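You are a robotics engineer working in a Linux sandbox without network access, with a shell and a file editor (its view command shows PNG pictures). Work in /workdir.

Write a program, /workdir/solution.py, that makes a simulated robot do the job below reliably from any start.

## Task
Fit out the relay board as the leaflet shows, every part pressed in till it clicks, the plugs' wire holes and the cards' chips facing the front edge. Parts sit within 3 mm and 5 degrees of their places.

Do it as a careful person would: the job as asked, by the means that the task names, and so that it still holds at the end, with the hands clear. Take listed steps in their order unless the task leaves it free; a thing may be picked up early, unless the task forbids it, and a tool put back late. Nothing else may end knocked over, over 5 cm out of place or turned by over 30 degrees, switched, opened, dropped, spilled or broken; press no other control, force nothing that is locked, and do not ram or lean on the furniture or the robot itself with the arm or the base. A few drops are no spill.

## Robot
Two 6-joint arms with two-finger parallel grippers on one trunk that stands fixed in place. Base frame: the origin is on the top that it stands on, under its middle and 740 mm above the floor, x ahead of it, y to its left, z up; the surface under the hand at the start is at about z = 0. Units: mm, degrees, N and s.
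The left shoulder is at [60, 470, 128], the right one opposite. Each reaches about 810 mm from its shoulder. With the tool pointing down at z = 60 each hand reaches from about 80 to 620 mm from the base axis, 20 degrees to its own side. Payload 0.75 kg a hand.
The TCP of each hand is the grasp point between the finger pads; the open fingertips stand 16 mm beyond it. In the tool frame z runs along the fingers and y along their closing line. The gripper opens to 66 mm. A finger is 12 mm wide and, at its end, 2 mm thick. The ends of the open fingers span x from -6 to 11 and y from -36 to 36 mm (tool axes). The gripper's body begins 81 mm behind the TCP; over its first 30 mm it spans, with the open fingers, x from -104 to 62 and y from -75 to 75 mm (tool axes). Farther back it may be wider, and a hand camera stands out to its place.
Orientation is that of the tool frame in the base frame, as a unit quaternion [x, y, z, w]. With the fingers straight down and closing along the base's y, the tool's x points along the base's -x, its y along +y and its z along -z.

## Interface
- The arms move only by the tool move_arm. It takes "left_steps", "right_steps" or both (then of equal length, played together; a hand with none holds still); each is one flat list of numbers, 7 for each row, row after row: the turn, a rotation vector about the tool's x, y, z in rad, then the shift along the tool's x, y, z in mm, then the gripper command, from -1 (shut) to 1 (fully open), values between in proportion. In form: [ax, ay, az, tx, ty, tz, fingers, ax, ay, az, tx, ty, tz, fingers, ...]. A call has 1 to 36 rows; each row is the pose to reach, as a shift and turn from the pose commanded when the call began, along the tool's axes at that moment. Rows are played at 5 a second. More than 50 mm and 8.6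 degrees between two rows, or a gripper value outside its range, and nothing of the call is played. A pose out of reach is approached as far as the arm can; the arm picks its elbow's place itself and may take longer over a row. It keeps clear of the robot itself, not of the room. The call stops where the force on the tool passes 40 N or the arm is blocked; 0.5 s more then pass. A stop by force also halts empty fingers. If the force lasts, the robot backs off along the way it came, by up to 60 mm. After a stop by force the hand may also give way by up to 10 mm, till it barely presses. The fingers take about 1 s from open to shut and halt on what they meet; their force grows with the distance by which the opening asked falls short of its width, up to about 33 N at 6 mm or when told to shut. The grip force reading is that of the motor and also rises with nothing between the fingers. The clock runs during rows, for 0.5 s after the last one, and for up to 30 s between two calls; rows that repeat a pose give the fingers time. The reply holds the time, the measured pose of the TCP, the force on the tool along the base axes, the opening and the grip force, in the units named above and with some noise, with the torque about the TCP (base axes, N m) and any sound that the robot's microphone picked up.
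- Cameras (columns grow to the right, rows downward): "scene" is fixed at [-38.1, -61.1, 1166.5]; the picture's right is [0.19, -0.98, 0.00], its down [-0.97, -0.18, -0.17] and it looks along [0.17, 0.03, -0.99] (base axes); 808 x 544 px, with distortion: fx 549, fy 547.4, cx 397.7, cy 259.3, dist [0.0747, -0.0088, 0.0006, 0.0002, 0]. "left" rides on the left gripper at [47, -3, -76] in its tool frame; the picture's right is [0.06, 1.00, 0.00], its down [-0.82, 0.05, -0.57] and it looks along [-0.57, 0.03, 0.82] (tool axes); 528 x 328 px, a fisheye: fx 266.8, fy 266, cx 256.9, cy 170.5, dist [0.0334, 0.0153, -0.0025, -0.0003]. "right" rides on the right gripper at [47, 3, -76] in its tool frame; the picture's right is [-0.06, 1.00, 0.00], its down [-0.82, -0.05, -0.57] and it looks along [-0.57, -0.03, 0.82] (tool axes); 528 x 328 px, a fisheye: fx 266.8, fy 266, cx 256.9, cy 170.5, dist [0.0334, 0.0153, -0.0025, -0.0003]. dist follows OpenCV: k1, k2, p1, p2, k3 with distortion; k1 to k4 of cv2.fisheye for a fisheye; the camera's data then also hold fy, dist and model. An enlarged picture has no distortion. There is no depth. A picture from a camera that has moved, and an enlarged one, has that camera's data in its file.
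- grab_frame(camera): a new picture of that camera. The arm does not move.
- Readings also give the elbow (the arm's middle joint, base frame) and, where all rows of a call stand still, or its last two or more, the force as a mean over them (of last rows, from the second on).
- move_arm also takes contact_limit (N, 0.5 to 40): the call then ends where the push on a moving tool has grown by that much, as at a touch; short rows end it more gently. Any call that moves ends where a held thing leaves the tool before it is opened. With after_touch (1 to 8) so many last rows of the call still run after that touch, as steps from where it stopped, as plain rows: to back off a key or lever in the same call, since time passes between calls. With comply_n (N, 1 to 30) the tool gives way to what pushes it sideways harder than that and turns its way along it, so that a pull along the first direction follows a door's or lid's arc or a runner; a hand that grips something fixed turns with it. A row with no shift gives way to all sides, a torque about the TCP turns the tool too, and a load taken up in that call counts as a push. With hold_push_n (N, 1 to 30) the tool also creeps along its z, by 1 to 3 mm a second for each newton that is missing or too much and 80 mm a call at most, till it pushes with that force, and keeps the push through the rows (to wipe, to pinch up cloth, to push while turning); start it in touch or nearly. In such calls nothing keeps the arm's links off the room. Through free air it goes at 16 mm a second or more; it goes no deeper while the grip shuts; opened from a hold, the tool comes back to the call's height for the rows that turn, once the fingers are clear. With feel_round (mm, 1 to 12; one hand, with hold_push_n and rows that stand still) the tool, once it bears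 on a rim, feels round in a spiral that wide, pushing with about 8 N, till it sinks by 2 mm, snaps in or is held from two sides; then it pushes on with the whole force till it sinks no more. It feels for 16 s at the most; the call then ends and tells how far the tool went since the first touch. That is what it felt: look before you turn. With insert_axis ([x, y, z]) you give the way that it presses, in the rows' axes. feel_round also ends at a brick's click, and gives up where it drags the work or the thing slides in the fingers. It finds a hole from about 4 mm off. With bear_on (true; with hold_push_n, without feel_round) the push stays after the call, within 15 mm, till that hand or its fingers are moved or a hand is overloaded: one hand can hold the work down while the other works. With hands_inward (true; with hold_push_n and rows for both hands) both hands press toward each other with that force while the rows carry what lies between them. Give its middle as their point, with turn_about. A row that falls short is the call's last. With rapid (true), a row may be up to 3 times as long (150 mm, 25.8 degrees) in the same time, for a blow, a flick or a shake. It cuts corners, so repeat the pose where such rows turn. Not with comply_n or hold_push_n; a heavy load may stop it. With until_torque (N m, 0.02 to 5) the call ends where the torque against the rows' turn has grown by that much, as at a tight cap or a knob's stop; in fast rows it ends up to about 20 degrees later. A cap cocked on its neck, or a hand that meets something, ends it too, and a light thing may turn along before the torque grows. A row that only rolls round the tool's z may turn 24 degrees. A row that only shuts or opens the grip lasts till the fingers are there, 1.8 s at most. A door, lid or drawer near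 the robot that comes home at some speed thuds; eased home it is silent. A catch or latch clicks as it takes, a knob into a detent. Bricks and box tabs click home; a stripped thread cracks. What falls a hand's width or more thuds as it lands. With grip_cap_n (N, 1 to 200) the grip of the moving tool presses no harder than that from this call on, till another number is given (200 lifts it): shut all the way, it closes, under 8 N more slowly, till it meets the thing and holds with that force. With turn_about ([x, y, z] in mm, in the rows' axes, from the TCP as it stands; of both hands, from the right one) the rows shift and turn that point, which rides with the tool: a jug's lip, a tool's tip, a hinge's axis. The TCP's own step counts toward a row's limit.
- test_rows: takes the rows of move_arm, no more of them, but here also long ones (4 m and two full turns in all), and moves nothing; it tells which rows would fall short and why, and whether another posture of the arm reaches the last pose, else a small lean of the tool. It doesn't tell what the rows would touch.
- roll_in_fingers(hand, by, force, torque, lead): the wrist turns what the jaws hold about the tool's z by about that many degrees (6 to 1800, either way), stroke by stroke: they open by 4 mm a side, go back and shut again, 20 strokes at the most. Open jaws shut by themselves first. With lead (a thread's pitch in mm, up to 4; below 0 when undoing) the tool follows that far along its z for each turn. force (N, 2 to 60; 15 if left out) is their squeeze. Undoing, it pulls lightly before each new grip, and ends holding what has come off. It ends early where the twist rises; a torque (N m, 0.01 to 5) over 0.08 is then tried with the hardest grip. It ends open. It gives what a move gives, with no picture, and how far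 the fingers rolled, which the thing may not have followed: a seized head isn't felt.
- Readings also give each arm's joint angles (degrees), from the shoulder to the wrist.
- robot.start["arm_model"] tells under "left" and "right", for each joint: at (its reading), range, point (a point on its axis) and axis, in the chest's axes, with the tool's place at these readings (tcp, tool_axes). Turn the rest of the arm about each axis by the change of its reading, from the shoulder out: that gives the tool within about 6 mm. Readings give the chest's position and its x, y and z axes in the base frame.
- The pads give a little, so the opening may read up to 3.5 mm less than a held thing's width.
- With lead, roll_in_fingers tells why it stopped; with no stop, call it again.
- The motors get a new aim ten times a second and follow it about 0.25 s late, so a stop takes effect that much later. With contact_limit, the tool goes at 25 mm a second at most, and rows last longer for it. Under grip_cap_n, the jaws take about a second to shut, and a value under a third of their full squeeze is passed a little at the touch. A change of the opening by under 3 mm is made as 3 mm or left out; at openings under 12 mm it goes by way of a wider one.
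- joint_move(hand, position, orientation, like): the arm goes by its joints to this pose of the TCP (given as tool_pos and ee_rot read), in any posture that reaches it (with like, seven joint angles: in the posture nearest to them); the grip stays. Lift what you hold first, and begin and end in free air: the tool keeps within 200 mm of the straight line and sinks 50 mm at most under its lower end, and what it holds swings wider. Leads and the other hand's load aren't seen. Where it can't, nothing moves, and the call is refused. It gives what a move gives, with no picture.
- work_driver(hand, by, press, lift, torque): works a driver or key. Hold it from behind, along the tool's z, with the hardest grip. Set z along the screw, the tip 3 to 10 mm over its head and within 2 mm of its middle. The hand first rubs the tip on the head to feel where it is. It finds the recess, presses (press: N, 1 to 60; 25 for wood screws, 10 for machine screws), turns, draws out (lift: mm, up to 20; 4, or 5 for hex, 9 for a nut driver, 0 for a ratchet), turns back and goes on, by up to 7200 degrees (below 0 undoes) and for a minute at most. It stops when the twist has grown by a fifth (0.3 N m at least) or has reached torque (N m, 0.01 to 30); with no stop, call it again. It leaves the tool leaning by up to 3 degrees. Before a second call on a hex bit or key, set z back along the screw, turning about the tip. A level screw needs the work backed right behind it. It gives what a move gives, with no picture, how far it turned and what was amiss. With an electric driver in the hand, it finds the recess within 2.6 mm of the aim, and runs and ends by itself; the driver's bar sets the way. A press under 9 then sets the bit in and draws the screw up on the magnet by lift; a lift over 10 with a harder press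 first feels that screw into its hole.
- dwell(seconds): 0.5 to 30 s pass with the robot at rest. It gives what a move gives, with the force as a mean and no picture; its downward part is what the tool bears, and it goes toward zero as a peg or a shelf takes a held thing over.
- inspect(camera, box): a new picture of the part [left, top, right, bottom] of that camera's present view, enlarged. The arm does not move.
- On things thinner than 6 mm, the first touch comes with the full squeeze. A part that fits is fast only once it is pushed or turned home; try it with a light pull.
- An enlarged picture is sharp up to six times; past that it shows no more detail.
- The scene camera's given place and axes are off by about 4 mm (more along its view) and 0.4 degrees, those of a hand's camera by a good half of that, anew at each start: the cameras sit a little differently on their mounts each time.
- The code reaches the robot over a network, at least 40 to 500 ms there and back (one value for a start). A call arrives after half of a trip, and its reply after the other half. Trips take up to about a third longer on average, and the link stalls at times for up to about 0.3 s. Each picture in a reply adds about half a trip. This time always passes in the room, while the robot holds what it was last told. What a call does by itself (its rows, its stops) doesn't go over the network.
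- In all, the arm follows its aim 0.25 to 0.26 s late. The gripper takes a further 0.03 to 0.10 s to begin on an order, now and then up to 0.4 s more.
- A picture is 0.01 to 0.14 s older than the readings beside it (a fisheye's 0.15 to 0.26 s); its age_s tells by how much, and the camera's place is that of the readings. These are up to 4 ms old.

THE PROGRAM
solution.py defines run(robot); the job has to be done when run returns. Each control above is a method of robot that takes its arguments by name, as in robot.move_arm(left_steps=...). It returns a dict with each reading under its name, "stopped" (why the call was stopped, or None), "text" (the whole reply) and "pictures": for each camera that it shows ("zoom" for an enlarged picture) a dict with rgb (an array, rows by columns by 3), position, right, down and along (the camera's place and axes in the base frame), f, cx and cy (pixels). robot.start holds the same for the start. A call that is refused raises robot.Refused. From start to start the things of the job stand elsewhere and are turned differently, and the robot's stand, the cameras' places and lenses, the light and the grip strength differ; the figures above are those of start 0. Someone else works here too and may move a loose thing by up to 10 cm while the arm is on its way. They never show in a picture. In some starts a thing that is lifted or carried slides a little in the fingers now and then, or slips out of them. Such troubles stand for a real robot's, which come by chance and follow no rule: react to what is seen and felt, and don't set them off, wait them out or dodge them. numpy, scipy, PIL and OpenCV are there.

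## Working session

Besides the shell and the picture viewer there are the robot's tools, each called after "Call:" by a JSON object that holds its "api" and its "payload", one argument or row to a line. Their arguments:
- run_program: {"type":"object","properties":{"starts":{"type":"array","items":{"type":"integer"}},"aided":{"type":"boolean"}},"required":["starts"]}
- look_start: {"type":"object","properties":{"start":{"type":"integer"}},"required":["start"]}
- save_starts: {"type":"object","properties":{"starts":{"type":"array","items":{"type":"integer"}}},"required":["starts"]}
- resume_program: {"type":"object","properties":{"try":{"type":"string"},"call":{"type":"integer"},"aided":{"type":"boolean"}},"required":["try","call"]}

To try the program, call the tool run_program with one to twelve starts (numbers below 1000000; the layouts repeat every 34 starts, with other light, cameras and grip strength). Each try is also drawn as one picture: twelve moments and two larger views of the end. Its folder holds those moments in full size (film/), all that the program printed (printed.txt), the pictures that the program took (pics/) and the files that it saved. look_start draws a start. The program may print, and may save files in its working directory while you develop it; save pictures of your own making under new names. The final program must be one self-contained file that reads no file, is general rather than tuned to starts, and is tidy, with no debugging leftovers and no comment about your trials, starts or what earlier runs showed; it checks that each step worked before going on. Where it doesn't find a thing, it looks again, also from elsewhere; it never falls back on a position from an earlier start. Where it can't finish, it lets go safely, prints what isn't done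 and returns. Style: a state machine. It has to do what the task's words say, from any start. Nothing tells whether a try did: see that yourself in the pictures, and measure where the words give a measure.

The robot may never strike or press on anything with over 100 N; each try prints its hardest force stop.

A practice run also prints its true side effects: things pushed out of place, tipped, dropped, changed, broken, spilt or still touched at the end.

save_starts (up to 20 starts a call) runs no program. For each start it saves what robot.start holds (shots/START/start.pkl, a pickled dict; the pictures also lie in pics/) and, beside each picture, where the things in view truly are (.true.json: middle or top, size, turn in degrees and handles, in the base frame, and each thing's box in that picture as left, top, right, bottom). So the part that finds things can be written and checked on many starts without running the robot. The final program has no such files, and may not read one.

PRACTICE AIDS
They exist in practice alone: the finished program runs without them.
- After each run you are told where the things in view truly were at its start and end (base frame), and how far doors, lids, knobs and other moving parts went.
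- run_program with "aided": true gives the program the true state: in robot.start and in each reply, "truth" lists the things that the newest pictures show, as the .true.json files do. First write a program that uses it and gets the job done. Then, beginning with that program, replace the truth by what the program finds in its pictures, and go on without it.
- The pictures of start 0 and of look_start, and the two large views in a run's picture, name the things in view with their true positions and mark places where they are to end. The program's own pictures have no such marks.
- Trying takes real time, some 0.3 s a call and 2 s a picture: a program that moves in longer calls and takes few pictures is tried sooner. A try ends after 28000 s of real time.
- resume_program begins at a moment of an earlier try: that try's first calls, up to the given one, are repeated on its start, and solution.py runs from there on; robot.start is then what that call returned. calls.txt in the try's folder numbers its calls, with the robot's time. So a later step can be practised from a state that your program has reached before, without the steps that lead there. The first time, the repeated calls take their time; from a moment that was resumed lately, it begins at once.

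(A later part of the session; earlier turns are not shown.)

```bash
cd /workdir; sed -n 1,300p src/h_job.py
```

```text
# ---------------------------------------------------------------- the job

CALIBRATION_VIEWS = ((0, 0, 0, 190), (55, 5, 10, 150), (-55, 5, -10, 150), (0, -25, 0, 130), (0, 25, 0, 170),
                     (100, 10, 0, 190), (-25, -10, 22, 230), (25, 0, -22, 120), (-100, 15, 0, 150))
SURVEY_VIEWS = ((500, 400, 0, -20), (470, 200, 0, -15), (370, 230, 0, 0), (270, 230, 0, 10), (160, 130, 0, 10),
                (60, 190, -20, 15), (0, 260, 20, 10), (130, 260, -90, 10), (230, 480, 0, 10), (360, 480, 0, 5),
                (170, 640, 45, 10))
OPEN_HAND = finger_points(66, 2.5)
LIGHT_PUSH, SEATING_PUSH, HARDEST_PUSH = 5.0, 16.0, 35.0


def load(part, move):
    """Points over the fingers and the part between them, in the tool frame."""
    return np.vstack([finger_points(round(move.span), 2.5), carry(inverse(move.hold), surface_points(part.kind.corners, 12))])


class Job:
    """The state machine: each state does its step, checks it and names the next state."""

    def __init__(self, robot):
        self.robot = robot
        self.arms = [Arm(robot, name) for name in ("left", "right")]
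        self.rng = np.random.default_rng(0)
        self.board = self.leaflet = None
        self.furniture = Room()
        self.loose, self.mounted = [], {}
        self.tries = collections.Counter()
        self.parked = set()
        self.socket = self.part = self.move = None
        self.held = False

    def run(self):
        state = self.locate
        while state is not None:
            note('STATE', state.__name__)
            try:
                state = state()
            except (Stopped, self.robot.Refused):
                note('STOPPED', traceback.format_exc().split('\n')[-2])
                if state in (self.approach, self.grasp) and not self.held:
                    self.bar(self.move.arm, self.move.take(self.part))
                state = self.recover

    # ------------------------------------------------------------ moving about

    def room(self, without=None):
        room = Room(self.furniture.heights)
        for part in self.loose + list(self.mounted.values()):
            if part is not without:
                room.add(part.corners)
        return room

    def airspace(self, without=None):
        """The room as if the tallest part might stand anywhere."""
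        room = self.room(without)
        np.maximum(room.heights, TALLEST_PART, out=room.heights)
        return room

    def way(self, arm, pose, onward=()):
        """A clear way for the hand to a pose, from which it could also go on through the onward ones, or None."""
        stops = [arm.solve(stop) for stop in (pose, *onward)]
        if any(stop is None for stop in stops):
            return None
        laden = self.held and arm is self.move.arm
        room, points = (self.airspace(self.part), load(self.part, self.move)) if laden else (self.airspace(), OPEN_HAND)
        rest = [q for a, b in zip(stops, stops[1:]) for q in arm.line(a, b) or [b]]
        routes = itertools.islice(room.routes(arm, arm.aim, stops[0], points), 6)
        return next((path for path in routes if arm.passes(path, rest)), None)

    def take_turn(self, arm):
        """Gets the other arm out of this one's way."""
        for other in self.arms:
            if other is not arm:
                self.park(other)

    def travel(self, arm, pose, opening=None):
        self.take_turn(arm)
        self.follow(arm, self.way(arm, pose), opening)

    def follow(self, arm, path, opening):
        if path is None:
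            raise Stopped("no clear way")
        self.parked.discard(arm)
        arm.glide(path, opening)

    def park(self, arm):
        if arm not in self.parked:
            self.follow(arm, self.way(arm, facing((260, 480 * arm.side, 230), 0, 0)), FULL_OPENING)
            self.parked.add(arm)

    def overview(self):
        """A picture of the scene camera, with both hands out of its way."""
        for arm in self.arms:
            self.park(arm)
        picture = self.robot.grab_frame(camera="scene")["pictures"]["scene"]
        return View(picture, given_pose(picture))

    def visit(self, arm, poses):
        """Takes the open hand to the first of these poses that it can get to; gives that pose or None."""
        room = self.airspace()
        for pose in poses:
            if arm.solve(pose) is not None and room.free(pose, OPEN_HAND):
                self.take_turn(arm)
                path = self.way(arm, pose)
                if path is not None:
                    self.follow(arm, path, FULL_OPENING)
                    return pose
        return None

    # ------------------------------------------------------------ the board

    def furnish(self):
        """Maps what stands fixed: the robot, the bench's walls and bin, the board and the leaflet."""
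        self.furniture = room = Room()
        for corners in ROBOT_BODY:
            room.add(corners)
        for corners in [*HOLDER, *BENCH_BOUNDS, BIN, *(socket.housing().corners for socket in SOCKETS)]:
            room.add(carry(self.board, corners))
        for w in np.arange(0, LEAFLET_LENGTH, 12):
            room.add(carry(self.leaflet, box((w * 0.5 - 4, 250), LEAFLET_WIDTH + 16, (0, (w + 12) * 0.866))))

    def locate(self):
        """Finds the board and the leaflet roughly, from the scene camera."""
        for arm in self.arms:
            arm.anchor()
        for _ in range(3):
            view = self.overview()
            (self.board, board_match), (self.leaflet, leaflet_match) = find_board(view), find_leaflet(view)
            note('board', self.board[:2, 3], board_match, 'leaflet', self.leaflet[:2, 3], leaflet_match)
            if board_match > 0.4 and leaflet_match > 0.3:
                self.furnish()
                return self.calibrate
        return self.finish

    def calibrate(self):
        """Learns each arm's errors from pictures of its fingertips and of the board."""
        sights, rough = [], self.board
        for arm in self.arms:
            view = arm.look((257, 150), 125)
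            tips = measure_fingertips(view, arm.width)
            for yaw, tilt, roll, back in CALIBRATION_VIEWS:
                turn = turn_z(yaw - 30 * arm.side) @ turn_x(roll) @ facing((0, 0, 0), 0, tilt, back) @ shift(25)
                places = (carry(self.board, (-25, y * arm.side, 0)) for y in (30, 55, 80, 105))
                if self.visit(arm, (shift(*place) @ turn for place in places)) is None:
                    continue
                guess = self.board if arm.errors.any() else find_board(arm.look())[0]
                close = arm.look((257, 125), 125)
                edges = measure_board(close, guess)
                if edges is not None:
                    sights += [(arm, close, edges, False)] + [(arm, view, tips, True)] * 3 * (tips is not None)
                    tips = None
                    self.board, residual = calibrate(self.arms, self.board, sights)
                    note(arm.name, len(edges.points), f'{residual:.2f}', self.board[:2, 3], arm.errors)
            if sum(sight[0] is arm and not sight[3] for sight in sights) < 4:
                self.tries["calibrate"] += 1
                return self.calibrate if self.tries["calibrate"] < 3 else self.finish
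        self.leaflet = self.board @ inverse(rough) @ self.leaflet
        self.furnish()
        dump(kind='board', board=self.board, leaflet=self.leaflet)  # note
        return self.take_stock

    # ------------------------------------------------------------ finding parts

    def wanted(self):
        """How many parts of each kind are still to be fitted."""
        return collections.Counter(KINDS[socket.takes] for socket in SOCKETS if socket.name not in self.mounted)

    def missing(self):
        return self.wanted() - collections.Counter(part.kind for part in self.loose)

    def fixtures(self):
        """The things that a survey is to overlook."""
        board = carry(self.board, box(220, 334, (-BOARD_TOP, 12)))
        leaflet = leaflet_points(self.leaflet, (-218, 218), (-4, LEAFLET_LENGTH)).reshape(-1, 3)
        return [board, leaflet, *(part.corners for part in self.mounted.values()), *ROBOT_BODY[1:], *BASE_PLATES]

    def survey(self, arm, place, yaw, tilt):
        """A wide look at the table round a place, or None where the arm cannot get there."""
        poses = (facing(place, yaw + turn, tilt + lean, back) @ shift(-10)
                 for lean in (0, -15, 15, -30) for turn in (0, 40, -40, 90, -90) for back in (230, 170))
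        return None if self.visit(arm, poses) is None else Survey(arm.look(), self.fixtures())

    def follow_up(self, surveys, dismissed):
        """Examines the spots of these surveys that no known part accounts for, the plainest to see first."""
        spots = [spot for survey in surveys for spot in survey.spots]
        spots.sort(key=lambda spot: (spot[0] <= DARK) * 1000 + np.linalg.norm((spot[1] - spot[2])[:2]))
        for shade, place, eye in spots:
            ray = (place - eye) / np.linalg.norm(place - eye)
            known = [(part.middle, 0.6 * part.kind.size.max()) for part in self.loose] + [(point, 0) for point in dismissed]
            explained = any(np.linalg.norm(np.cross(point - eye, ray)) < max(size, 23) for point, size in known)
            on_bench = (np.abs(carry(inverse(self.board), place)[:2]) < WORK_AREA).all()
            on_bench &= self.furniture.at(self.furniture.heights, place) < 100
            wanted = any(SHADE[solid.colour] == shade for kind in self.missing() for solid in kind.solids)
            if on_bench and wanted and not explained:
                self.examine(place)
                dismissed.append(place)

    def take_stock(self):
        """Surveys each side of the table, and if need be all of it from above, and examines what lies there."""
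        dismissed = []
        jitter = 35 * min(self.tries["stock"], 2)
        for arm in self.arms[::-1]:
            surveys = []
            for x, y, yaw, tilt in SURVEY_VIEWS if self.missing() else ():
                place = np.array([x, y * arm.side, 0]) + jitter * self.rng.uniform(-1, 1, 3) * [1, 1, 0]
                place[1] = np.clip(place[1], self.board[1, 3] - 560, self.board[1, 3] + 560)
                survey = self.survey(arm, place, yaw * arm.side + jitter * self.rng.uniform(-1, 1), tilt)
                if survey is not None:
                    surveys.append(survey)
            self.follow_up(surveys, dismissed)
        if self.missing():
            self.follow_up([Survey(self.overview(), self.fixtures())], dismissed)
        self.tries["stock"] += 1
        note('missing', [k.name for k in self.missing()])
        return self.take_stock if self.missing() and self.tries["stock"] < 2 else self.choose

    def viewpoints(self, arm, place, part, taken):
        """Poses from which to see a part, unlike those taken: its ends if it lies, else its corners."""
        outward = heading(place - arm.shoulder[:3, 3])
        if part is None:
            angles = [(turn + outward, tilt) for tilt in (-15, 8) for turn in (0, 60, -60, 120, -120, 180)]
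        else:
            axis = heading(part.pose[:, 0 if abs(part.pose[2, 2]) > 0.9 else 2])
            turns = (40, 140, -40, -140) if abs(part.pose[2, 2]) > 0.9 else (18, -162, -25, 155, 50, -130, -50, 130)
            angles = [(axis + turn, tilt) for tilt in (-24, -10) for turn in turns]
            angles += [(outward + turn, 10) for turn in (0, 90, -90)]
        angles += [(outward + turn, tilt) for tilt in (-30, -42) for turn in (0, 35, -35)]
        for yaw, tilt in angles:
            for back in (95, 130):
                pose = facing(place, yaw, tilt, back)
                eye = carry(pose, arm.mount[:3, 3])
                if all(np.linalg.norm(eye - other) > 55 for other in taken):
                    yield pose

    def examine(self, place):
        """Looks at a place from several sides till it is sure what lies there; keeps and gives that part."""
        arms = sorted(self.arms, key=lambda arm: np.linalg.norm(place - arm.shoulder[:3, 3]) + 80 * (arm in self.parked))
        best, best_rating, readings, taken, blanks = None, 0.0, [], [], 0
        while len(taken) < 7 and blanks < 3:
            arm = next((arm for arm in arms if self.visit(arm, self.viewpoints(arm, place, best, taken)) is not None), None)
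            if arm is None:
                break
            view = arm.look_at(box(64, 64, 44) + place, 0)
            taken.append(view.pose[:3, 3])
            readings = Reader(view, place).read(self.wanted(), [part for part in readings[:3] if part.cover > 0.6])
            rating = rate(readings)
            note('read', place, f'{rating:.2f}', [(p.kind.name, int(p.score), round(p.fit, 2), round(p.cover, 2)) for p in readings[:2]])
            blanks += rating < 0.1 and best is None
            if rating > max(best_rating, 0.1):
                best, best_rating, place = readings[0], rating, readings[0].middle
            if rating >= 1:
                break
        if best_rating < 0.4:
            return None
        best.fresh, best.rating = True, best_rating
        self.loose = [part for part in self.loose if np.linalg.norm(part.middle - best.middle) > 12] + [best]
        alike = [part for part in self.loose if part.kind is best.kind]
        if len(alike) > self.wanted()[best.kind]:
            self.loose.remove(min(alike, key=lambda part: (part.rating, part is best, gap(part.pose, best.pose))))
        note('found', best.kind.name, best.middle, best.pose[:3, 2], heading(best.pose[:, 1]))
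        return best if best in self.loose else None

    def search(self):
        """The part is not where it was thought to be: looks at that place, then round it."""
        place = self.part.middle * [1, 1, 0] + [0, 0, 12]
        self.loose = [part for part in self.loose if part is not self.part]
        kind, dismissed = self.part.kind, []
        arm = min(self.arms, key=lambda arm: np.linalg.norm(place - arm.shoulder[:3, 3]))
        for offset in ((0, 0), (90, 0), (-90, 0), (0, 130), (0, -130)):
            survey = self.survey(arm, place + [*offset, 0], 0, 5)
            if survey is not None:
                self.follow_up([survey], dismissed)
            if kind not in self.missing():
                break
        return self.choose

    # ------------------------------------------------------------ one part at a time

    def choose(self):
        """Takes the next empty socket in the leaflet's order and plans the next move toward filling it."""
        todo = [socket for socket in SOCKETS if socket.name not in self.mounted and self.tries[socket.name] < 20]
        todo = only(todo, self.tries)  # note
        if not todo:
            return self.finish
        self.socket = todo[0]
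        self.tries[self.socket.name] += 1
        seat = self.board @ self.socket.seat()
        parts = sorted((part for part in self.loose if part.kind.name == self.socket.takes),
                       key=lambda part: (not part.upright, gap(part.pose, seat)))
        if not parts:
            self.tries[self.socket.name] += 4
            return self.take_stock
        parts = [part for part in parts if gap(part.pose, seat) < 5] or parts
        neighbours = sorted((part for part in self.loose if part not in parts and gap(part.pose, parts[0].pose) < 110),
                            key=lambda part: gap(part.pose, parts[0].pose))
        chores = [(part, Planner.carry_on) for part in self.loose if part not in parts and self.hemmed_in(part)]
        chores += [(part, Planner.next_move) for part in parts] + [(part, Planner.carry_on) for part in neighbours]
        for self.part, chore in chores:
            self.move = self.plan(chore)
            if self.move is not None:
```

```bash
cd /workdir; sed -n 300,600p src/h_job.py; cat dev/mk.sh dev/build.py dev/exp.py dev/ed.py dev/pr.sh dev/lg.sh
```

```text
            if self.move is not None:
                note('PLAN', self.socket.name, chore.__name__, self.part.kind.name, self.move.arm.name, self.move.inserts, f'{self.move.cost:.1f}', self.part.middle, self.move.target[:3, 3], 'tilt', [round(math.degrees(math.acos(min(1, -(p @ self.move.hold)[2, 2])))) for p in (self.part.pose, self.move.target)], self.move.span)
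                return self.approach
            self.part.roomy = True
        self.tries[self.socket.name] += 4
        for arm in self.arms:
            arm.barred.clear()
        self.loose.remove(parts[0])
        self.examine(parts[0].middle)
        return self.choose

    def planner(self, part, room):
        """The planner for a part; it goes to the socket in hand, or else to the next one of its kind."""
        socket = next(socket for socket in (self.socket, *SOCKETS)
                      if socket.takes == part.kind.name and socket.name not in self.mounted)
        return Planner(self.arms, room, part, self.board @ socket.seat(), self.rng)

    def hemmed_in(self, part):
        """Whether the parts that go on the board before this one would leave the hand no way to it."""
        if not part.roomy:
            room = Room(self.furniture.heights)
            for socket in itertools.takewhile(lambda socket: socket.takes != part.kind.name, SOCKETS):
                room.add(carry(self.board @ socket.seat(), KINDS[socket.takes].corners))
            pickups = self.planner(part, room).pickups(part, SMALL_TILTS + LARGE_TILTS)
            part.roomy = next((move for move in pickups if move.cost < 12), None) is not None
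        return not part.roomy

    def bar(self, arm, pose):
        """Keeps the planner from this pose of the tool."""
        q = arm.solve(pose)
        if q is not None:
            arm.barred.append(q)

    def plan(self, chore):
        """The planner's best move of which the robot allows every stretch, or None."""
        part, room = self.part, self.room(self.part)
        for _ in range(25):
            move = chore(self.planner(part, room))
            if move is None:
                break
            arm, take, put = move.arm, move.take(part), move.target @ move.hold
            lifted, hover = shift(z=LIFT) @ take, shift(z=LIFT) @ put
            self.take_turn(arm)
            if not self.held and self.way(arm, take @ shift(z=-STAND_OFF), (take, lifted)) is None:
                self.bar(arm, take)
            elif self.way(arm, hover, (put, put @ shift(z=-STAND_OFF))) is None:
                self.bar(arm, put)
            elif self.held or any(self.airspace(part).routes(arm, arm.solve(lifted), arm.solve(hover), load(part, move))):
                return move
            else:
                self.bar(arm, take if move.inserts else put)
            note('barred', arm.name, arm.barred[-1], part.middle, move.target[:3, 3])
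        return None

    def approach(self):
        """Stands off the part and checks where it is."""
        part, move, arm = self.part, self.move, self.move.arm
        self.travel(arm, move.take(part) @ shift(z=-STAND_OFF), FULL_OPENING)
        readings = Reader(arm.look_at(part.corners, 14), part.middle).read([part.kind], [part])
        same = next((reading for reading in readings if reading.like(part)), None)
        note('pre', [(p.like(part), int(p.score), round(p.fit, 2), round(p.cover, 2)) for p in readings[:3]], same and same.middle - part.middle)
        if same is not None and same.fit > 0.5 and same.score > readings[0].score - 25:
            moved = np.linalg.norm(same.middle - part.middle)
            part.pose = same.pose @ turn_z(180 * (same.pose[:3, 1] @ part.pose[:3, 1] < 0))
            return self.grasp if moved < 5 else self.choose
        if part.fresh and part.doubted:
            return self.grasp
        self.loose.remove(part)
        found = self.examine(part.middle)
        if found is None:
            return self.search
        found.doubted = found.like(part) and np.linalg.norm(found.middle - part.middle) < 3
        return self.choose

    def grasp(self):
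        """Goes in along the fingers, shuts them and lifts the part."""
        part, move, arm = self.part, self.move, self.move.arm
        tool = move.take(part)
        part.fresh, part.roomy = False, True
        arm.glide(arm.straight([tool @ shift(z=-48)], 7), self.loose_grip(tool))
        arm.play(arm.straight([tool, tool, tool], 7))
        note('at grasp', carry(tool, FINGERTIP) - carry(arm.pose, FINGERTIP), arm.push)
        arm.play([arm.aim] * 3, 0)
        note('width', arm.width, move.span, arm.reply[arm.name + '_grip_force'])
        if not self.holding():
            raise Stopped("the fingers did not meet the part")
        self.held = True
        move.hold, move.twist = squeezed(part.kind, inverse(part.turned(move.twist).pose) @ arm.pose), 0
        arm.glide(arm.straight([shift(z=rise) @ tool for rise in (6, 12, LIFT)], 25))
        self.check_hold()
        return self.insert if move.inserts else self.set_down

    def loose_grip(self, tool):
        """The opening at which the fingers pass both the part and its neighbours."""
        return self.move.breadth + 2 * (self.room(self.part).grip_gap(tool, self.move.breadth) or 2.5)

    def holding(self):
        return -4.5 < self.move.arm.width - self.move.span < 2.5

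    def check_hold(self):
        """Measures how the part sits in the fingers; tells whether it could."""
        kind, move, arm = self.part.kind, self.move, self.move.arm
        if not self.holding():
            raise Stopped("the part is no longer in the fingers")
        view = arm.look_at(carry(arm.pose @ inverse(move.hold), kind.corners), 14)
        for socket in SOCKETS:
            if socket.colour == kind.solids[0].colour == MINT:
                extent = box(*np.add(socket.size[:2], 5), (0, 27 if socket.name in self.mounted else 12))
                view.paint(view.blind, carry(self.board @ shift(socket.x, socket.y), extent), 1)
        dump(kind='hold', name=kind.name, hold=move.hold, n=view.n)  # note
        hold, fit = measure_hold(view, kind, move.hold)
        note('hold', kind.name, f'{fit:.2f}', step_of(inverse(hold) @ move.hold @ shift(*FINGERTIP))[:3] - FINGERTIP, step_of(inverse(hold) @ move.hold)[3:])
        if fit > 0.5:
            move.hold = hold
        return fit > 0.5

    def let_go(self, tool):
        """Opens the fingers as far as there is room round this pose, and draws them back along their length."""
        arm = self.move.arm
        here = arm.pose
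        arm.play([arm.aim] * 2, self.loose_grip(tool))
        self.held = False
        arm.play(arm.straight([here @ shift(z=-back) for back in (6, 13, 21, 30, 44, 60, STAND_OFF)]))

    def set_down(self):
        """Puts the part on the table, where it can be taken by a better hold or by the other hand."""
        part, move, arm = self.part, self.move, self.move.arm
        self.travel(arm, shift(z=LIFT) @ move.target @ move.hold)
        self.check_hold()
        tool = shift(z=0.2) @ move.target @ move.hold
        arm.glide(arm.straight([shift(z=22) @ tool], 10))
        arm.play(arm.straight([tool, tool], 5))
        note('set', self.offset(), arm.push)
        if not self.holding():
            raise Stopped("the part is no longer in the fingers")
        part.pose = move.target
        arm.relax()
        self.let_go(tool)
        return self.choose

    def insert(self):
        """Brings the part's foot just over its socket."""
        move, arm, socket = self.move, self.move.arm, self.socket
        self.travel(arm, shift(z=max(socket.depth + 40, LIFT - 8)) @ move.target @ move.hold)
        if not self.check_hold():
            raise Stopped("the part has moved in the fingers")
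        arm.glide(arm.straight([shift(z=socket.depth + 16) @ move.target @ move.hold], 10))
        note('hover', self.offset())
        return self.enter

    def offset(self):
        """Where the part in the fingers is, from its target."""
        return step_of(inverse(self.move.target) @ self.move.arm.pose @ inverse(self.move.hold))

    def bear(self, force):
        """Pushes the part on down from where it is, keeping it upright; gives its height over its seat."""
        move = self.move
        x, y, height = self.offset()[:3]
        lower = min(height, max(height - 3, 1.5))
        move.arm.lean(move.target @ shift(x, y, lower) @ move.hold, inverse(move.hold)[:3, 3], force)
        note('press bear', force, self.offset(), move.arm.reply[move.arm.name + '_contact_force'], move.arm.width)
        return self.offset()[2]

    def push_home(self):
        """Pushes ever harder till the part clicks, then down onto its seat.

        Gives its height from before the fingers could slide on it."""
        arm, force = self.move.arm, 7
        height = sure_height = self.offset()[2]
        with contextlib.suppress(Stopped):
            while not arm.latched and max(force, arm.push) <= HARDEST_PUSH and height > -5:
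                before, height = height, self.bear(force)
                sure_height = height if force < 20 else sure_height
                force += 4 * (height > before - 1)
            if arm.latched:
                self.bear(SEATING_PUSH)
        return sure_height

    def enter(self):
        """Lowers the part into the mouth of its socket, and feels for that if it meets the rim."""
        move, arm, mouth = self.move, self.move.arm, self.socket.depth - 3
        arm.sounds.clear()
        arm.play(arm.straight([shift(z=mouth) @ move.target @ move.hold], 4))
        self.bear(LIGHT_PUSH)
        for _ in range(2):
            if not arm.latched and self.offset()[2] > mouth:
                if not arm.feel_in(3 + move.misses):
                    return self.withdraw
                note('press feel', self.offset(), arm.reply[arm.name + '_contact_force'], arm.width)
        return self.press if arm.latched or self.offset()[2] <= mouth else self.withdraw

    def press(self):
        """Pushes the part home; if it is well in but will not click, the fingertips are to finish that."""
        height = self.push_home()
        return self.release if self.move.arm.latched or height < 4 else self.withdraw

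    def withdraw(self):
        """The part has not gone in: lifts it out, for another try or for a new hold."""
        move, arm = self.move, self.move.arm
        x, y, height = self.offset()[:3]
        arm.play(arm.straight([move.target @ shift(x, y, max(height, 0) + rise) @ move.hold for rise in (4, 12, 24, 45)], 12))
        arm.anchor()
        move.misses += 1
        if move.misses > 2:
            raise Stopped("the part does not go into its socket")
        return self.insert

    def release(self):
        """Leaves the part in its socket, still pushing lightly as the fingers open."""
        part, move, arm = self.part, self.move, self.move.arm
        part.pose, part.fresh, part.doubted = move.target, True, True
        self.let_go(shift(z=self.bear(LIGHT_PUSH)) @ move.target @ move.hold)
        arm.anchor()
        return self.confirm if arm.latched else self.poke

    def poke(self):
        """Presses with the fingertips on top of a part that stands in its socket but has not clicked."""
        move, arm = self.move, self.move.arm
        corner = FINGERTIP + [np.clip(-40 * move.hold[2, 0], -5, 5), 0, 0]
        move.hold = pose_of(UP * self.part.kind.size[2], move.hold[:3, :3]) @ shift(*-corner)
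        above = [shift(z=height) @ move.target @ move.hold for height in (40, 16, 3)]
        arm.glide(arm.straight(above[:1], 10), max(move.span - 13, 0))
        arm.glide(arm.straight(above[1:2], 10))
        arm.play(arm.straight(above[2:], 4))
        self.push_home()
        arm.play(arm.straight(above[::-1], 12))
        return self.confirm if arm.latched else self.choose

    def confirm(self):
        """The part has clicked and has not been heard to come loose again: it counts as fitted."""
        self.loose.remove(self.part)
        self.mounted[self.socket.name] = self.part
        note('MOUNTED', self.socket.name)
        return self.choose

    # ------------------------------------------------------------ trouble and the end

    def recover(self):
        """Gets the hand clear after a stop; puts down what it still holds, or looks for what it lost."""
        self.tries["recover"] += 1
        if self.tries["recover"] > 30:
            return self.finish
        left_in_socket = False
        if self.held and not self.holding():
            self.held, self.part.pose = False, self.move.arm.pose @ inverse(self.move.hold)
            left_in_socket = self.move.inserts and np.linalg.norm(self.offset()[:3]) < self.socket.depth + 10
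        for arm in self.arms:
            if arm not in self.parked:
                if not self.held and arm.opening == 0:
                    arm.play([arm.aim] * 2, max(arm.width, self.move.span) + 8)
                goal = arm.raised(arm.aim, min(arm.pose[2, 3] + 60, 150))
                if goal is not None:
                    arm.glide(arm.line(arm.aim, goal, 10) or [arm.aim])
                arm.anchor()
        if self.move is None:
            return self.take_stock if all(arm.errors.any() for arm in self.arms) else self.locate
        if left_in_socket:
            self.part.pose, self.part.fresh, self.part.doubted = self.move.target, True, True
            return self.choose
        if not self.held:
            return self.search if self.part in self.loose else self.choose
        self.check_hold()
        self.part.pose = self.move.arm.pose @ inverse(self.move.hold)
        holding = replace(self.move, inserts=False, misses=0)
        move = self.plan(lambda planner: planner.carry_on([holding]))
        if move is None:
            return self.finish
        self.move = move
        return self.set_down

    def finish(self):
        """Puts down what a hand may still hold and takes both hands away."""
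        if self.tries["finish"] < 3:
            self.tries["finish"] += 1
            if self.held:
                arm = self.move.arm
                arm.send([np.r_[-depth * arm.pose[2, :3], 0, 0, 0] for depth in range(10, 361, 10)], contact_limit=12)
                self.let_go(arm.pose)
            for arm in self.arms:
                self.park(arm)
        return None


def run(robot):
    robot = Rec(robot)  # note
    job = Job(robot)
    job.run()
    left = [socket.name for socket in SOCKETS if socket.name not in job.mounted]
    print("Not fitted: " + ", ".join(left) if left else "All parts are in.")
    print('cpu', round(time.process_time()), 'clock', _state['clock'], 'calls', _state['n'])  # note
#!/bin/bash
cd /workdir/dev; python build.py rec.py "$@"
import glob,sys,re
def core(upto='z'):
    return '\n\n'.join(open(f).read() for f in sorted(glob.glob('/workdir/src/*.py')) if f.split('/')[-1][0]<=upto)
def final():
    return '\n'.join(l for l in core().split('\n') if not (l.strip().startswith('note(') or l.endswith('# note')))
if __name__=='__main__':
    t=core() if sys.argv[1:] else final()
    for f in sys.argv[1:]: t+='\n\n'+open(f).read()
    compile(t,'s','exec')
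    open('/workdir/solution.py','w').write(t)
SUBSETS={}
_finish=Job.finish
def finish(self):
    if not self.held and not self.tries['look']:
        self.tries['look']+=1;_state['tag']='end'
        arm=self.arms[0];P=carry(self.board,(75.5,82,20))
        if self.visit(arm,(facing(P,yaw,-15,130) for yaw in (0,-20,-40,-60))) is not None: arm.look_at(box(40,100,44)+P,0)
    return _finish(self)
Job.finish=finish
def sub(p,*pairs):
    p='/workdir/src/'+p;t=open(p).read()
    for a,b in zip(pairs[::2],pairs[1::2]):
        assert t.count(a)==1,(p,t.count(a),a)
        t=t.replace(a,b)
    open(p,'w').write(t)

def cut(p,a,b,new=''):
    p='/workdir/src/'+p;t=open(p).read();assert t.count(a)==1,(a,t.count(a));i=t.index(a);j=t.index(b,i) if b else len(t)
    open(p,'w').write(t[:i]+new+t[j:])
#!/bin/bash
cd /workdir; for d in runs/$1_start*; do s=$(basename $d); echo == $s; dev/lg.sh $s | grep -E "missing|STOPPED|STATE search|barred|REFUSED" | cut -c1-170|head -30; dev/lg.sh $s | grep -E "press |MOUNTED|withdraw|heard|STATE poke" | python3 -c "
import sys,re
o=[];ok=[]
for l in sys.stdin:
    m=re.search(r'press (bear [\d.]+|feel) \[ ?(\S+) +(\S+) +(\S+)',l)
    if m:o.append(f\"{m[1].replace('bear ','').replace('.0','')}:{float(m[4]):.1f}\"+(f'({float(m[2]):.1f},{float(m[3]):.1f})' if len(o)==0 or m[1]=='feel' or o[-1]=='W' else ''));z=float(m[4])
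    elif 'snap' in l:o.append('*')
    elif 'pop' in l:o.append('POP')
    elif 'withdraw' in l:o.append('W')
    elif 'poke' in l:o.append('POKE')
    elif 'MOUNTED' in l:
        if 'W' in o or 'POP' in o or 'POKE' in o or len(o)>10 or abs(z)>3:print(l.split()[-1],' '.join(o))
        else:ok.append(l.split()[-1])
        o=[]
print('plain:',*ok);print(*o)
"; done
#!/bin/bash
sed 's/np.float64//g; s/np\.True_/T/g; s/np\.False_/F/g; s/  */ /g; s/\[ /[/g' /workdir/runs/$1/log.txt
```

View /workdir/tmp/a.png

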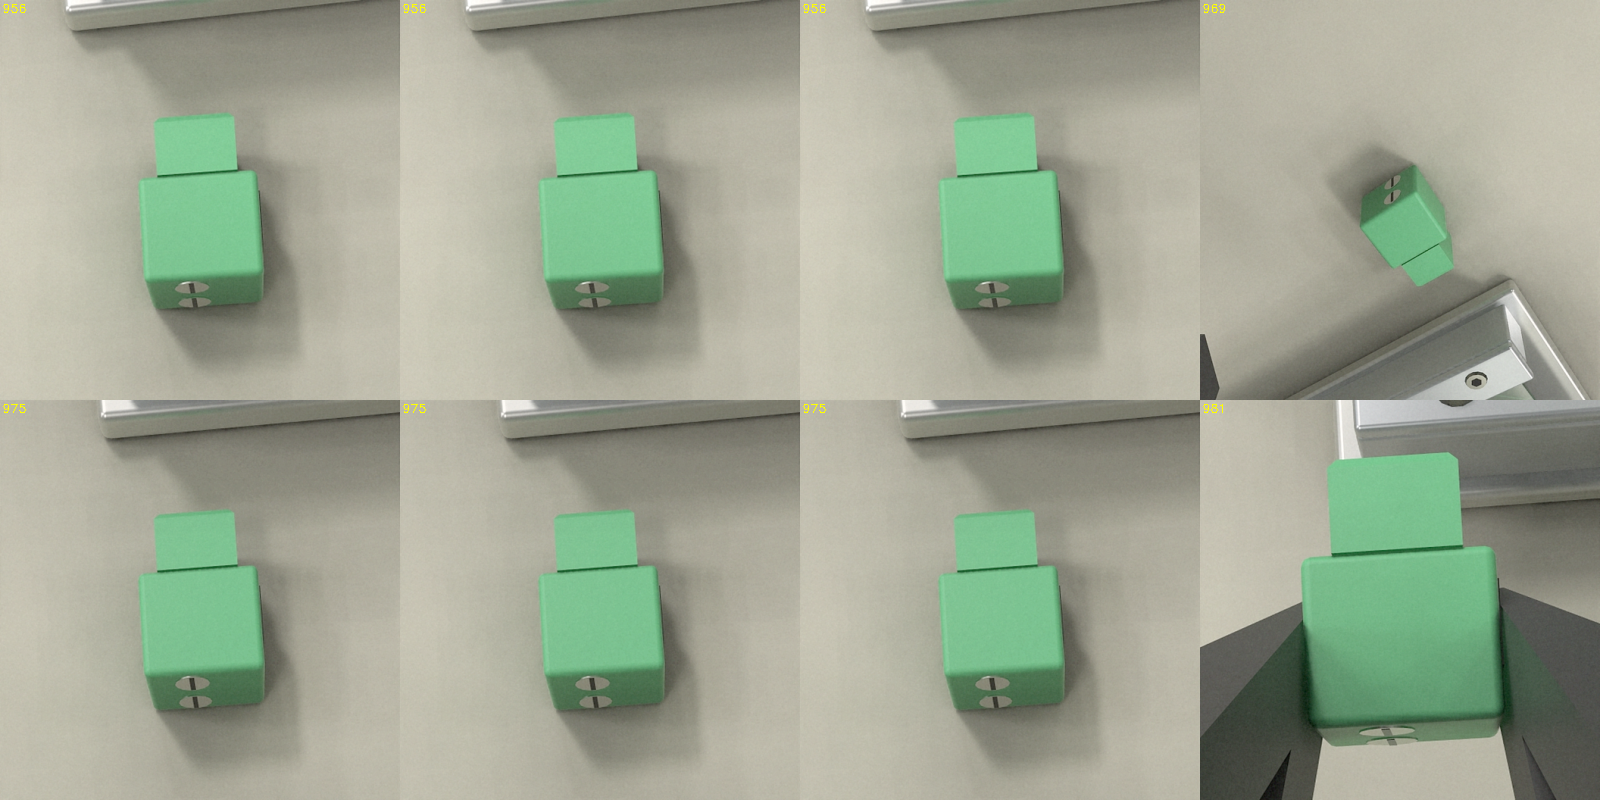

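```bash
cd /workdir; dev/lg.sh 017_start130 | grep -n -B14 -A40 "STOPPED" | cut -c1-260 | tail -80; cat dev/rec.py; cat dev/q17.py
```

```text
208-[429 600] press bear 5.0 [-0. 1.06 2.73 -0.62 -0.38 -0.11] [-1.9, 2.1, 3.5] 49.8
209-[429 600] STATE press
210-[430 601] press bear 7 [0.04 1.06 2.35 -0.39 -0.27 -0.14] [2.5, -6.6, 13.8] 49.8
211-[431 603] press bear 11 [0.04 1.07 2.38 -0.16 -0.05 -0.17] [-0.5, 1.1, 14.5] 49.8
212-[432 604] press bear 15 [-0.01 1.02 2.29 -0.03 0.06 -0.07] [2.8, -7.1, 20.2] 49.8
213-[433 606] TEXT heard: snap
214-[433 606] press bear 19 [0.24 0.77 1.27 -0.15 -0.05 -0.06] [-6.2, 11.7, 17.8] 49.8
215-[434 607] press bear 16.0 [0.29 0.67 1.16 -0.15 -0.16 -0.06] [7.7, -13.9, 8.4] 49.8
216-[434 607] STATE release
217-[435 608] press bear 5.0 [0.29 0.77 1.26 -0.15 -0.16 -0.06] [5.2, -5.8, -5.8] 49.8
218-[438 613] STATE confirm
219-[438 613] MOUNTED DC-DC
220-[438 613] STATE choose
221-[440 613] PLAN K2 next_move orange relay left True 0.0 [384.76 273.22 17.05] [333.34 60.66 25.5 ] tilt [0, 0] 28.1
222-[440 613] STATE approach
223-[444 621] pre [(T, 844, (1.0), (1.0)), (T, 844, (1.0), (1.0)), (T, 844, (1.0), (1.0))] [-0.47 0.16 0. ]
224-[444 621] STATE grasp
225-[446 627] at grasp [-0.44 -1.3 -1. ] 3.1
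226-[447 628] width 27.0 28.1 23.9
227-[449 631] hold orange relay 1.00 [0.39 0.15 -0.71] [-0.44 -0.36 -0.15]
228-[449 631] STATE insert
229-[454 639] hold orange relay 1.00 [-0.01 -0.02 -0.03] [0.01 0.02 0.01]
230-[455 642] hover [-0.61 -1.3 24.43 -0.27 0.01 -0.05]
231-[455 642] STATE enter
--
595-[944 1418] press feel [-0.75 0.32 0. -0.41 0.44 0.38] [3.2, 8.8, 2.8] 37.1
596-[944 1418] STATE press
597-[945 1420] press bear 16.0 [-0.73 0.44 -0.21 0.4 -0.01 0.29] [-1.4, -0.6, 18.8] 37.1
598-[945 1420] STATE release
599-[946 1421] press bear 5.0 [-0.62 0.29 0.11 0.28 -0.24 0.18] [-3.4, -8.6, -6.8] 37.1
600-[949 1426] STATE confirm
601-[949 1426] MOUNTED X2
602-[949 1426] STATE choose
603-[951 1426] PLAN X3 next_move two-way plug right False 4.2 [219.2 -200.51 7.67] [260. -280. 0.] tilt [36, 54] 17.7
604-[951 1426] STATE approach
605-[956 1437] pre [(T, 523, (0.84), (0.98)), (T, 523, (0.84), (0.98)), (F, 508, (0.84), (0.97))] [-0.11 -0.16 0. ]
606-[956 1437] STATE grasp
607-[958 1443] at grasp [0.37 2.13 1.48] 17.1
608-[959 1444] TEXT stopped in row 1 (right hand): the force on the tool passed its limit at 46 N (the readings are from after the stop); the commanded pose is now the measured one
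609:[959 1444] STOPPED <run_path>.Stopped: stopped in row 1 (right hand): the force on the tool passed its limit at 46 N (the readings are from after the stop); the commanded pose is now the measured one
610-[959 1444] STATE recover
611-[962 1449] STATE search
612-[969 1458] read [214.46 -201.08 11. ] 1.00 [('two-way plug', 558, (0.94), (0.97)), ('two-way plug', 523, (0.94), (0.95))]
613-[969 1458] found two-way plug [214.23 -199.42 7.67] [-0.02 -1. 0. ] -91.23425834798853
614-[969 1458] STATE choose
615-[971 1458] PLAN X3 next_move two-way plug right False 4.9 [214.23 -199.42 7.67] [240. -280. 0.] tilt [39, 51] 17.7
616-[971 1458] STATE approach
617-[975 1466] pre [(T, 532, (0.82), (0.98)), (T, 531, (0.82), (0.98)), (F, 514, (0.82), (0.96))] [-0.34 -0. 0. ]
618-[975 1466] STATE grasp
619-[977 1472] at grasp [0.17 1.4 0.9 ] 2.5
620-[978 1473] width 16.9 17.7 24.1
621-[981 1476] hold two-way plug 0.90 [1.07 -0.13 -0.39] [0.29 -1.18 -0.17]
622-[981 1476] STATE set_down
623-[986 1485] hold two-way plug 0.85 [0.01 -0.07 0. ] [0.22 -0.03 0.17]
624-[988 1490] set [1.09 0.38 1.13 0. -0.1 -0.06] 9.5
625-[991 1494] STATE choose
626-[993 1494] PLAN X3 next_move two-way plug right True 0.0 [240. -280. 12.5] [233.47 5.41 25.5 ] tilt [0, 0] 14.94
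627-[993 1494] STATE approach
628-[996 1500] pre [(T, 334, (0.86), (0.96)), (T, 334, (0.86), (0.96)), (F, 254, (0.61), (0.8))] [1.91 -0.27 0. ]
629-[996 1500] STATE grasp
630-[998 1505] at grasp [-1.01 0.32 -2.21] 3.9
631-[999 1507] width 14.1 14.94 23.8
632-[1001 1510] hold two-way plug 0.97 [0.21 -0.02 -0.68] [0.13 -0.45 -0. ]
633-[1001 1510] STATE insert
634-[1004 1514] hold two-way plug 1.00 [0.02 -0.01 -0.13] [-0.05 -0.45 -0.03]
635-[1005 1516] hover [-0.55 0.65 25.7 -0.07 -0.09 -0.15]
636-[1005 1516] STATE enter
637-[1007 1519] press bear 5.0 [0.21 0.56 6.04 0.39 0.03 0.02] [0.3, 0.2, 11.9] 14.1
638-[1008 1529] TEXT the right tool went since the first touch: [0.2, -0.3, -5.5] | heard: snap | stopped in row 10 (right hand): it sank and bears again, or is held from two sides; the commanded pose is now the measured one
639-[1008 1529] press feel [0.12 -0.27 0.81 -0.19 0.6 -0.33] [2.7, 7.1, 4.2] 14.1
640-[1008 1529] STATE press
641-[1009 1531] press bear 16.0 [0.13 -0.19 0.52 -0.07 0.15 -0.2 ] [2.2, 5.5, 25.2] 14.1
642-[1009 1531] STATE release
643-[1010 1532] press bear 5.0 [0.14 -0.18 0.72 -0.07 -0.08 -0.2 ] [-2.2, -3.7, -2.6] 14.1
644-[1013 1537] STATE confirm
645-[1013 1537] MOUNTED X3
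646-[1013 1537] STATE choose
647-[1015 1537] PLAN X4 next_move four-way plug right True 0.0 [100.97 -255.33 12.5 ] [233.61 -49.59 25.5 ] tilt [0, 0] 30.18
648-[1015 1537] STATE approach
649-[1018 1541] pre [(T, 637, (0.91), (0.97)), (T, 633, (0.86), (0.97)), (F, 465, (0.91), (0.79))] [0.26 -0.27 0. ]
# ---- development recorder
import pickle, time, os, traceback
_out=open('rec.pkl','wb');_log=open('log.txt','w');_state=dict(n=0,clock=0,tag='')
def dump(**k): pickle.dump(k,_out);_out.flush()
def note(*a):
    with np.printoptions(precision=2,suppress=True,linewidth=250): print(f"[{_state['n']} {_state['clock']:.0f}]",*a,file=_log,flush=True)
def _pack(r):
    r=dict(r)
    if r.get('pictures'): r['pictures']={k:dict(p,rgb=cv2.imencode('.png',p['rgb'],[cv2.IMWRITE_PNG_COMPRESSION,1])[1]) for k,p in r['pictures'].items()}
    return r
class Rec:
    def __init__(s,robot): s._r=robot;s.start=robot.start;s.Refused=robot.Refused;dump(kind='start',r=_pack(robot.start))
    def __getattr__(s,name):
        def call(**k):
            _state['n']+=1
            try: r=getattr(s._r,name)(**k)
            except s.Refused as e: note('REFUSED',name,e);dump(kind='refused',name=name,k=k,text=str(e));raise
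            _state['clock']=r.get('clock',_state['clock']);_state['truth']=r.get('truth',_state.get('truth'))
            dump(kind='call',name=name,k=k,r=_pack(r),n=_state['n'])
            odd=[l for l in r.get('text','').split('\n') if l and not l.startswith(('clock','left_','right_','chest','left joints','right joints'))]
            odd=[l for l in odd if not l.startswith('stops so far')]
            if name in('move_arm','joint_move') and odd: note('TEXT',' | '.join(odd)[:500])
            return r
        return call
_look=Arm.look
def look(s,*a,**k):
    v=_look(s,*a,**k);v.n=_state['n']
    dump(kind='view',h=s.name,pose=v.pose,tool=v.tool,q=v.joints,width=s.width,errors=s.errors,n=v.n,tag=_state['tag']);return v
Arm.look=look
_play=Arm.play
def play(s,path,*a,**k):
    try: return _play(s,path,*a,**k)
    finally: dump(kind='play',h=s.name,path=np.array(path),cmd=s.joints_for(s.command),q=s.joints,drag=s.drag,lags=s.lags.copy(),pose=s.pose,n=_state['n'],tag=_state['tag'],F=s.reply[s.name+'_contact_force'],M=s.reply[s.name+'_moment'])
Arm.play=play
_start=int(os.getcwd().split('start')[-1]) if 'start' in os.getcwd() else 0
SUBSETS={}
def only(todo,tries): return [s for s in todo if s.name in SUBSETS[_start].split() and tries[s.name]<5] if _start in SUBSETS else todo
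from w3 import *
S=pickle.load(open('../tmp/keyed.pkl','rb'))
def mkv(pic,e): return View(dict(pic,rgb=cv2.imdecode(pic['rgb'],1)),e['pose'],[carry(e['tool']@shift(z=1),f) for f in fingers(e['width']-1,1.)])
def twin(R,p):
    q=Part(p.kind,shift(*p.middle)@shift(*-carry(p.pose@turn_z(180),p.kind.middle))@p.pose@turn_z(180),fit=p.fit);R.weigh(q);return q
out=[]
mode=sys.argv[1]
for tag,d,pic,e,t in S:
    if tag!=mode:continue
    v=mkv(pic,e)
    if tag=='free':
        k=KINDS[kname(t['name'])];R=Reader(v,np.array(t['centre']));L=R.read([k])
        if not L:continue
        b=L[0];tilt=math.degrees(math.acos(np.clip(b.pose[2,2],-1,1)))
        dy=(heading(b.pose[:3,1])-t['yaw']+180)%360-180
        if abs(tilt-t['tilt'])>10 or np.linalg.norm(b.middle-t['centre'])>12 or 8<abs(dy)<172 or b.fit<.5:continue
        ok=abs(dy)>90;o=[p for p in L if not p.like(b)];m=b.score-(o[0].score if o else 0)
    else:
        k=KINDS[t['name']];v.tool=e['tool'];h,fit=measure_hold(v,k,t['hold']);b=Part(k,e['tool']@inverse(h),fit=fit);R=Reader(v,b.middle);R.weigh(b);ok=True;m=0;tilt=0
    eye=carry(inverse(b.pose),v.pose[:3,3])-k.middle;eye/=np.linalg.norm(eye)
    out.append((d,e['n'],k.name,ok,int(tilt),m,b.score-twin(R,b).score,eye,b.cover))
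pickle.dump(out,open(f'../tmp/keyed_{mode}.pkl','wb'))
```

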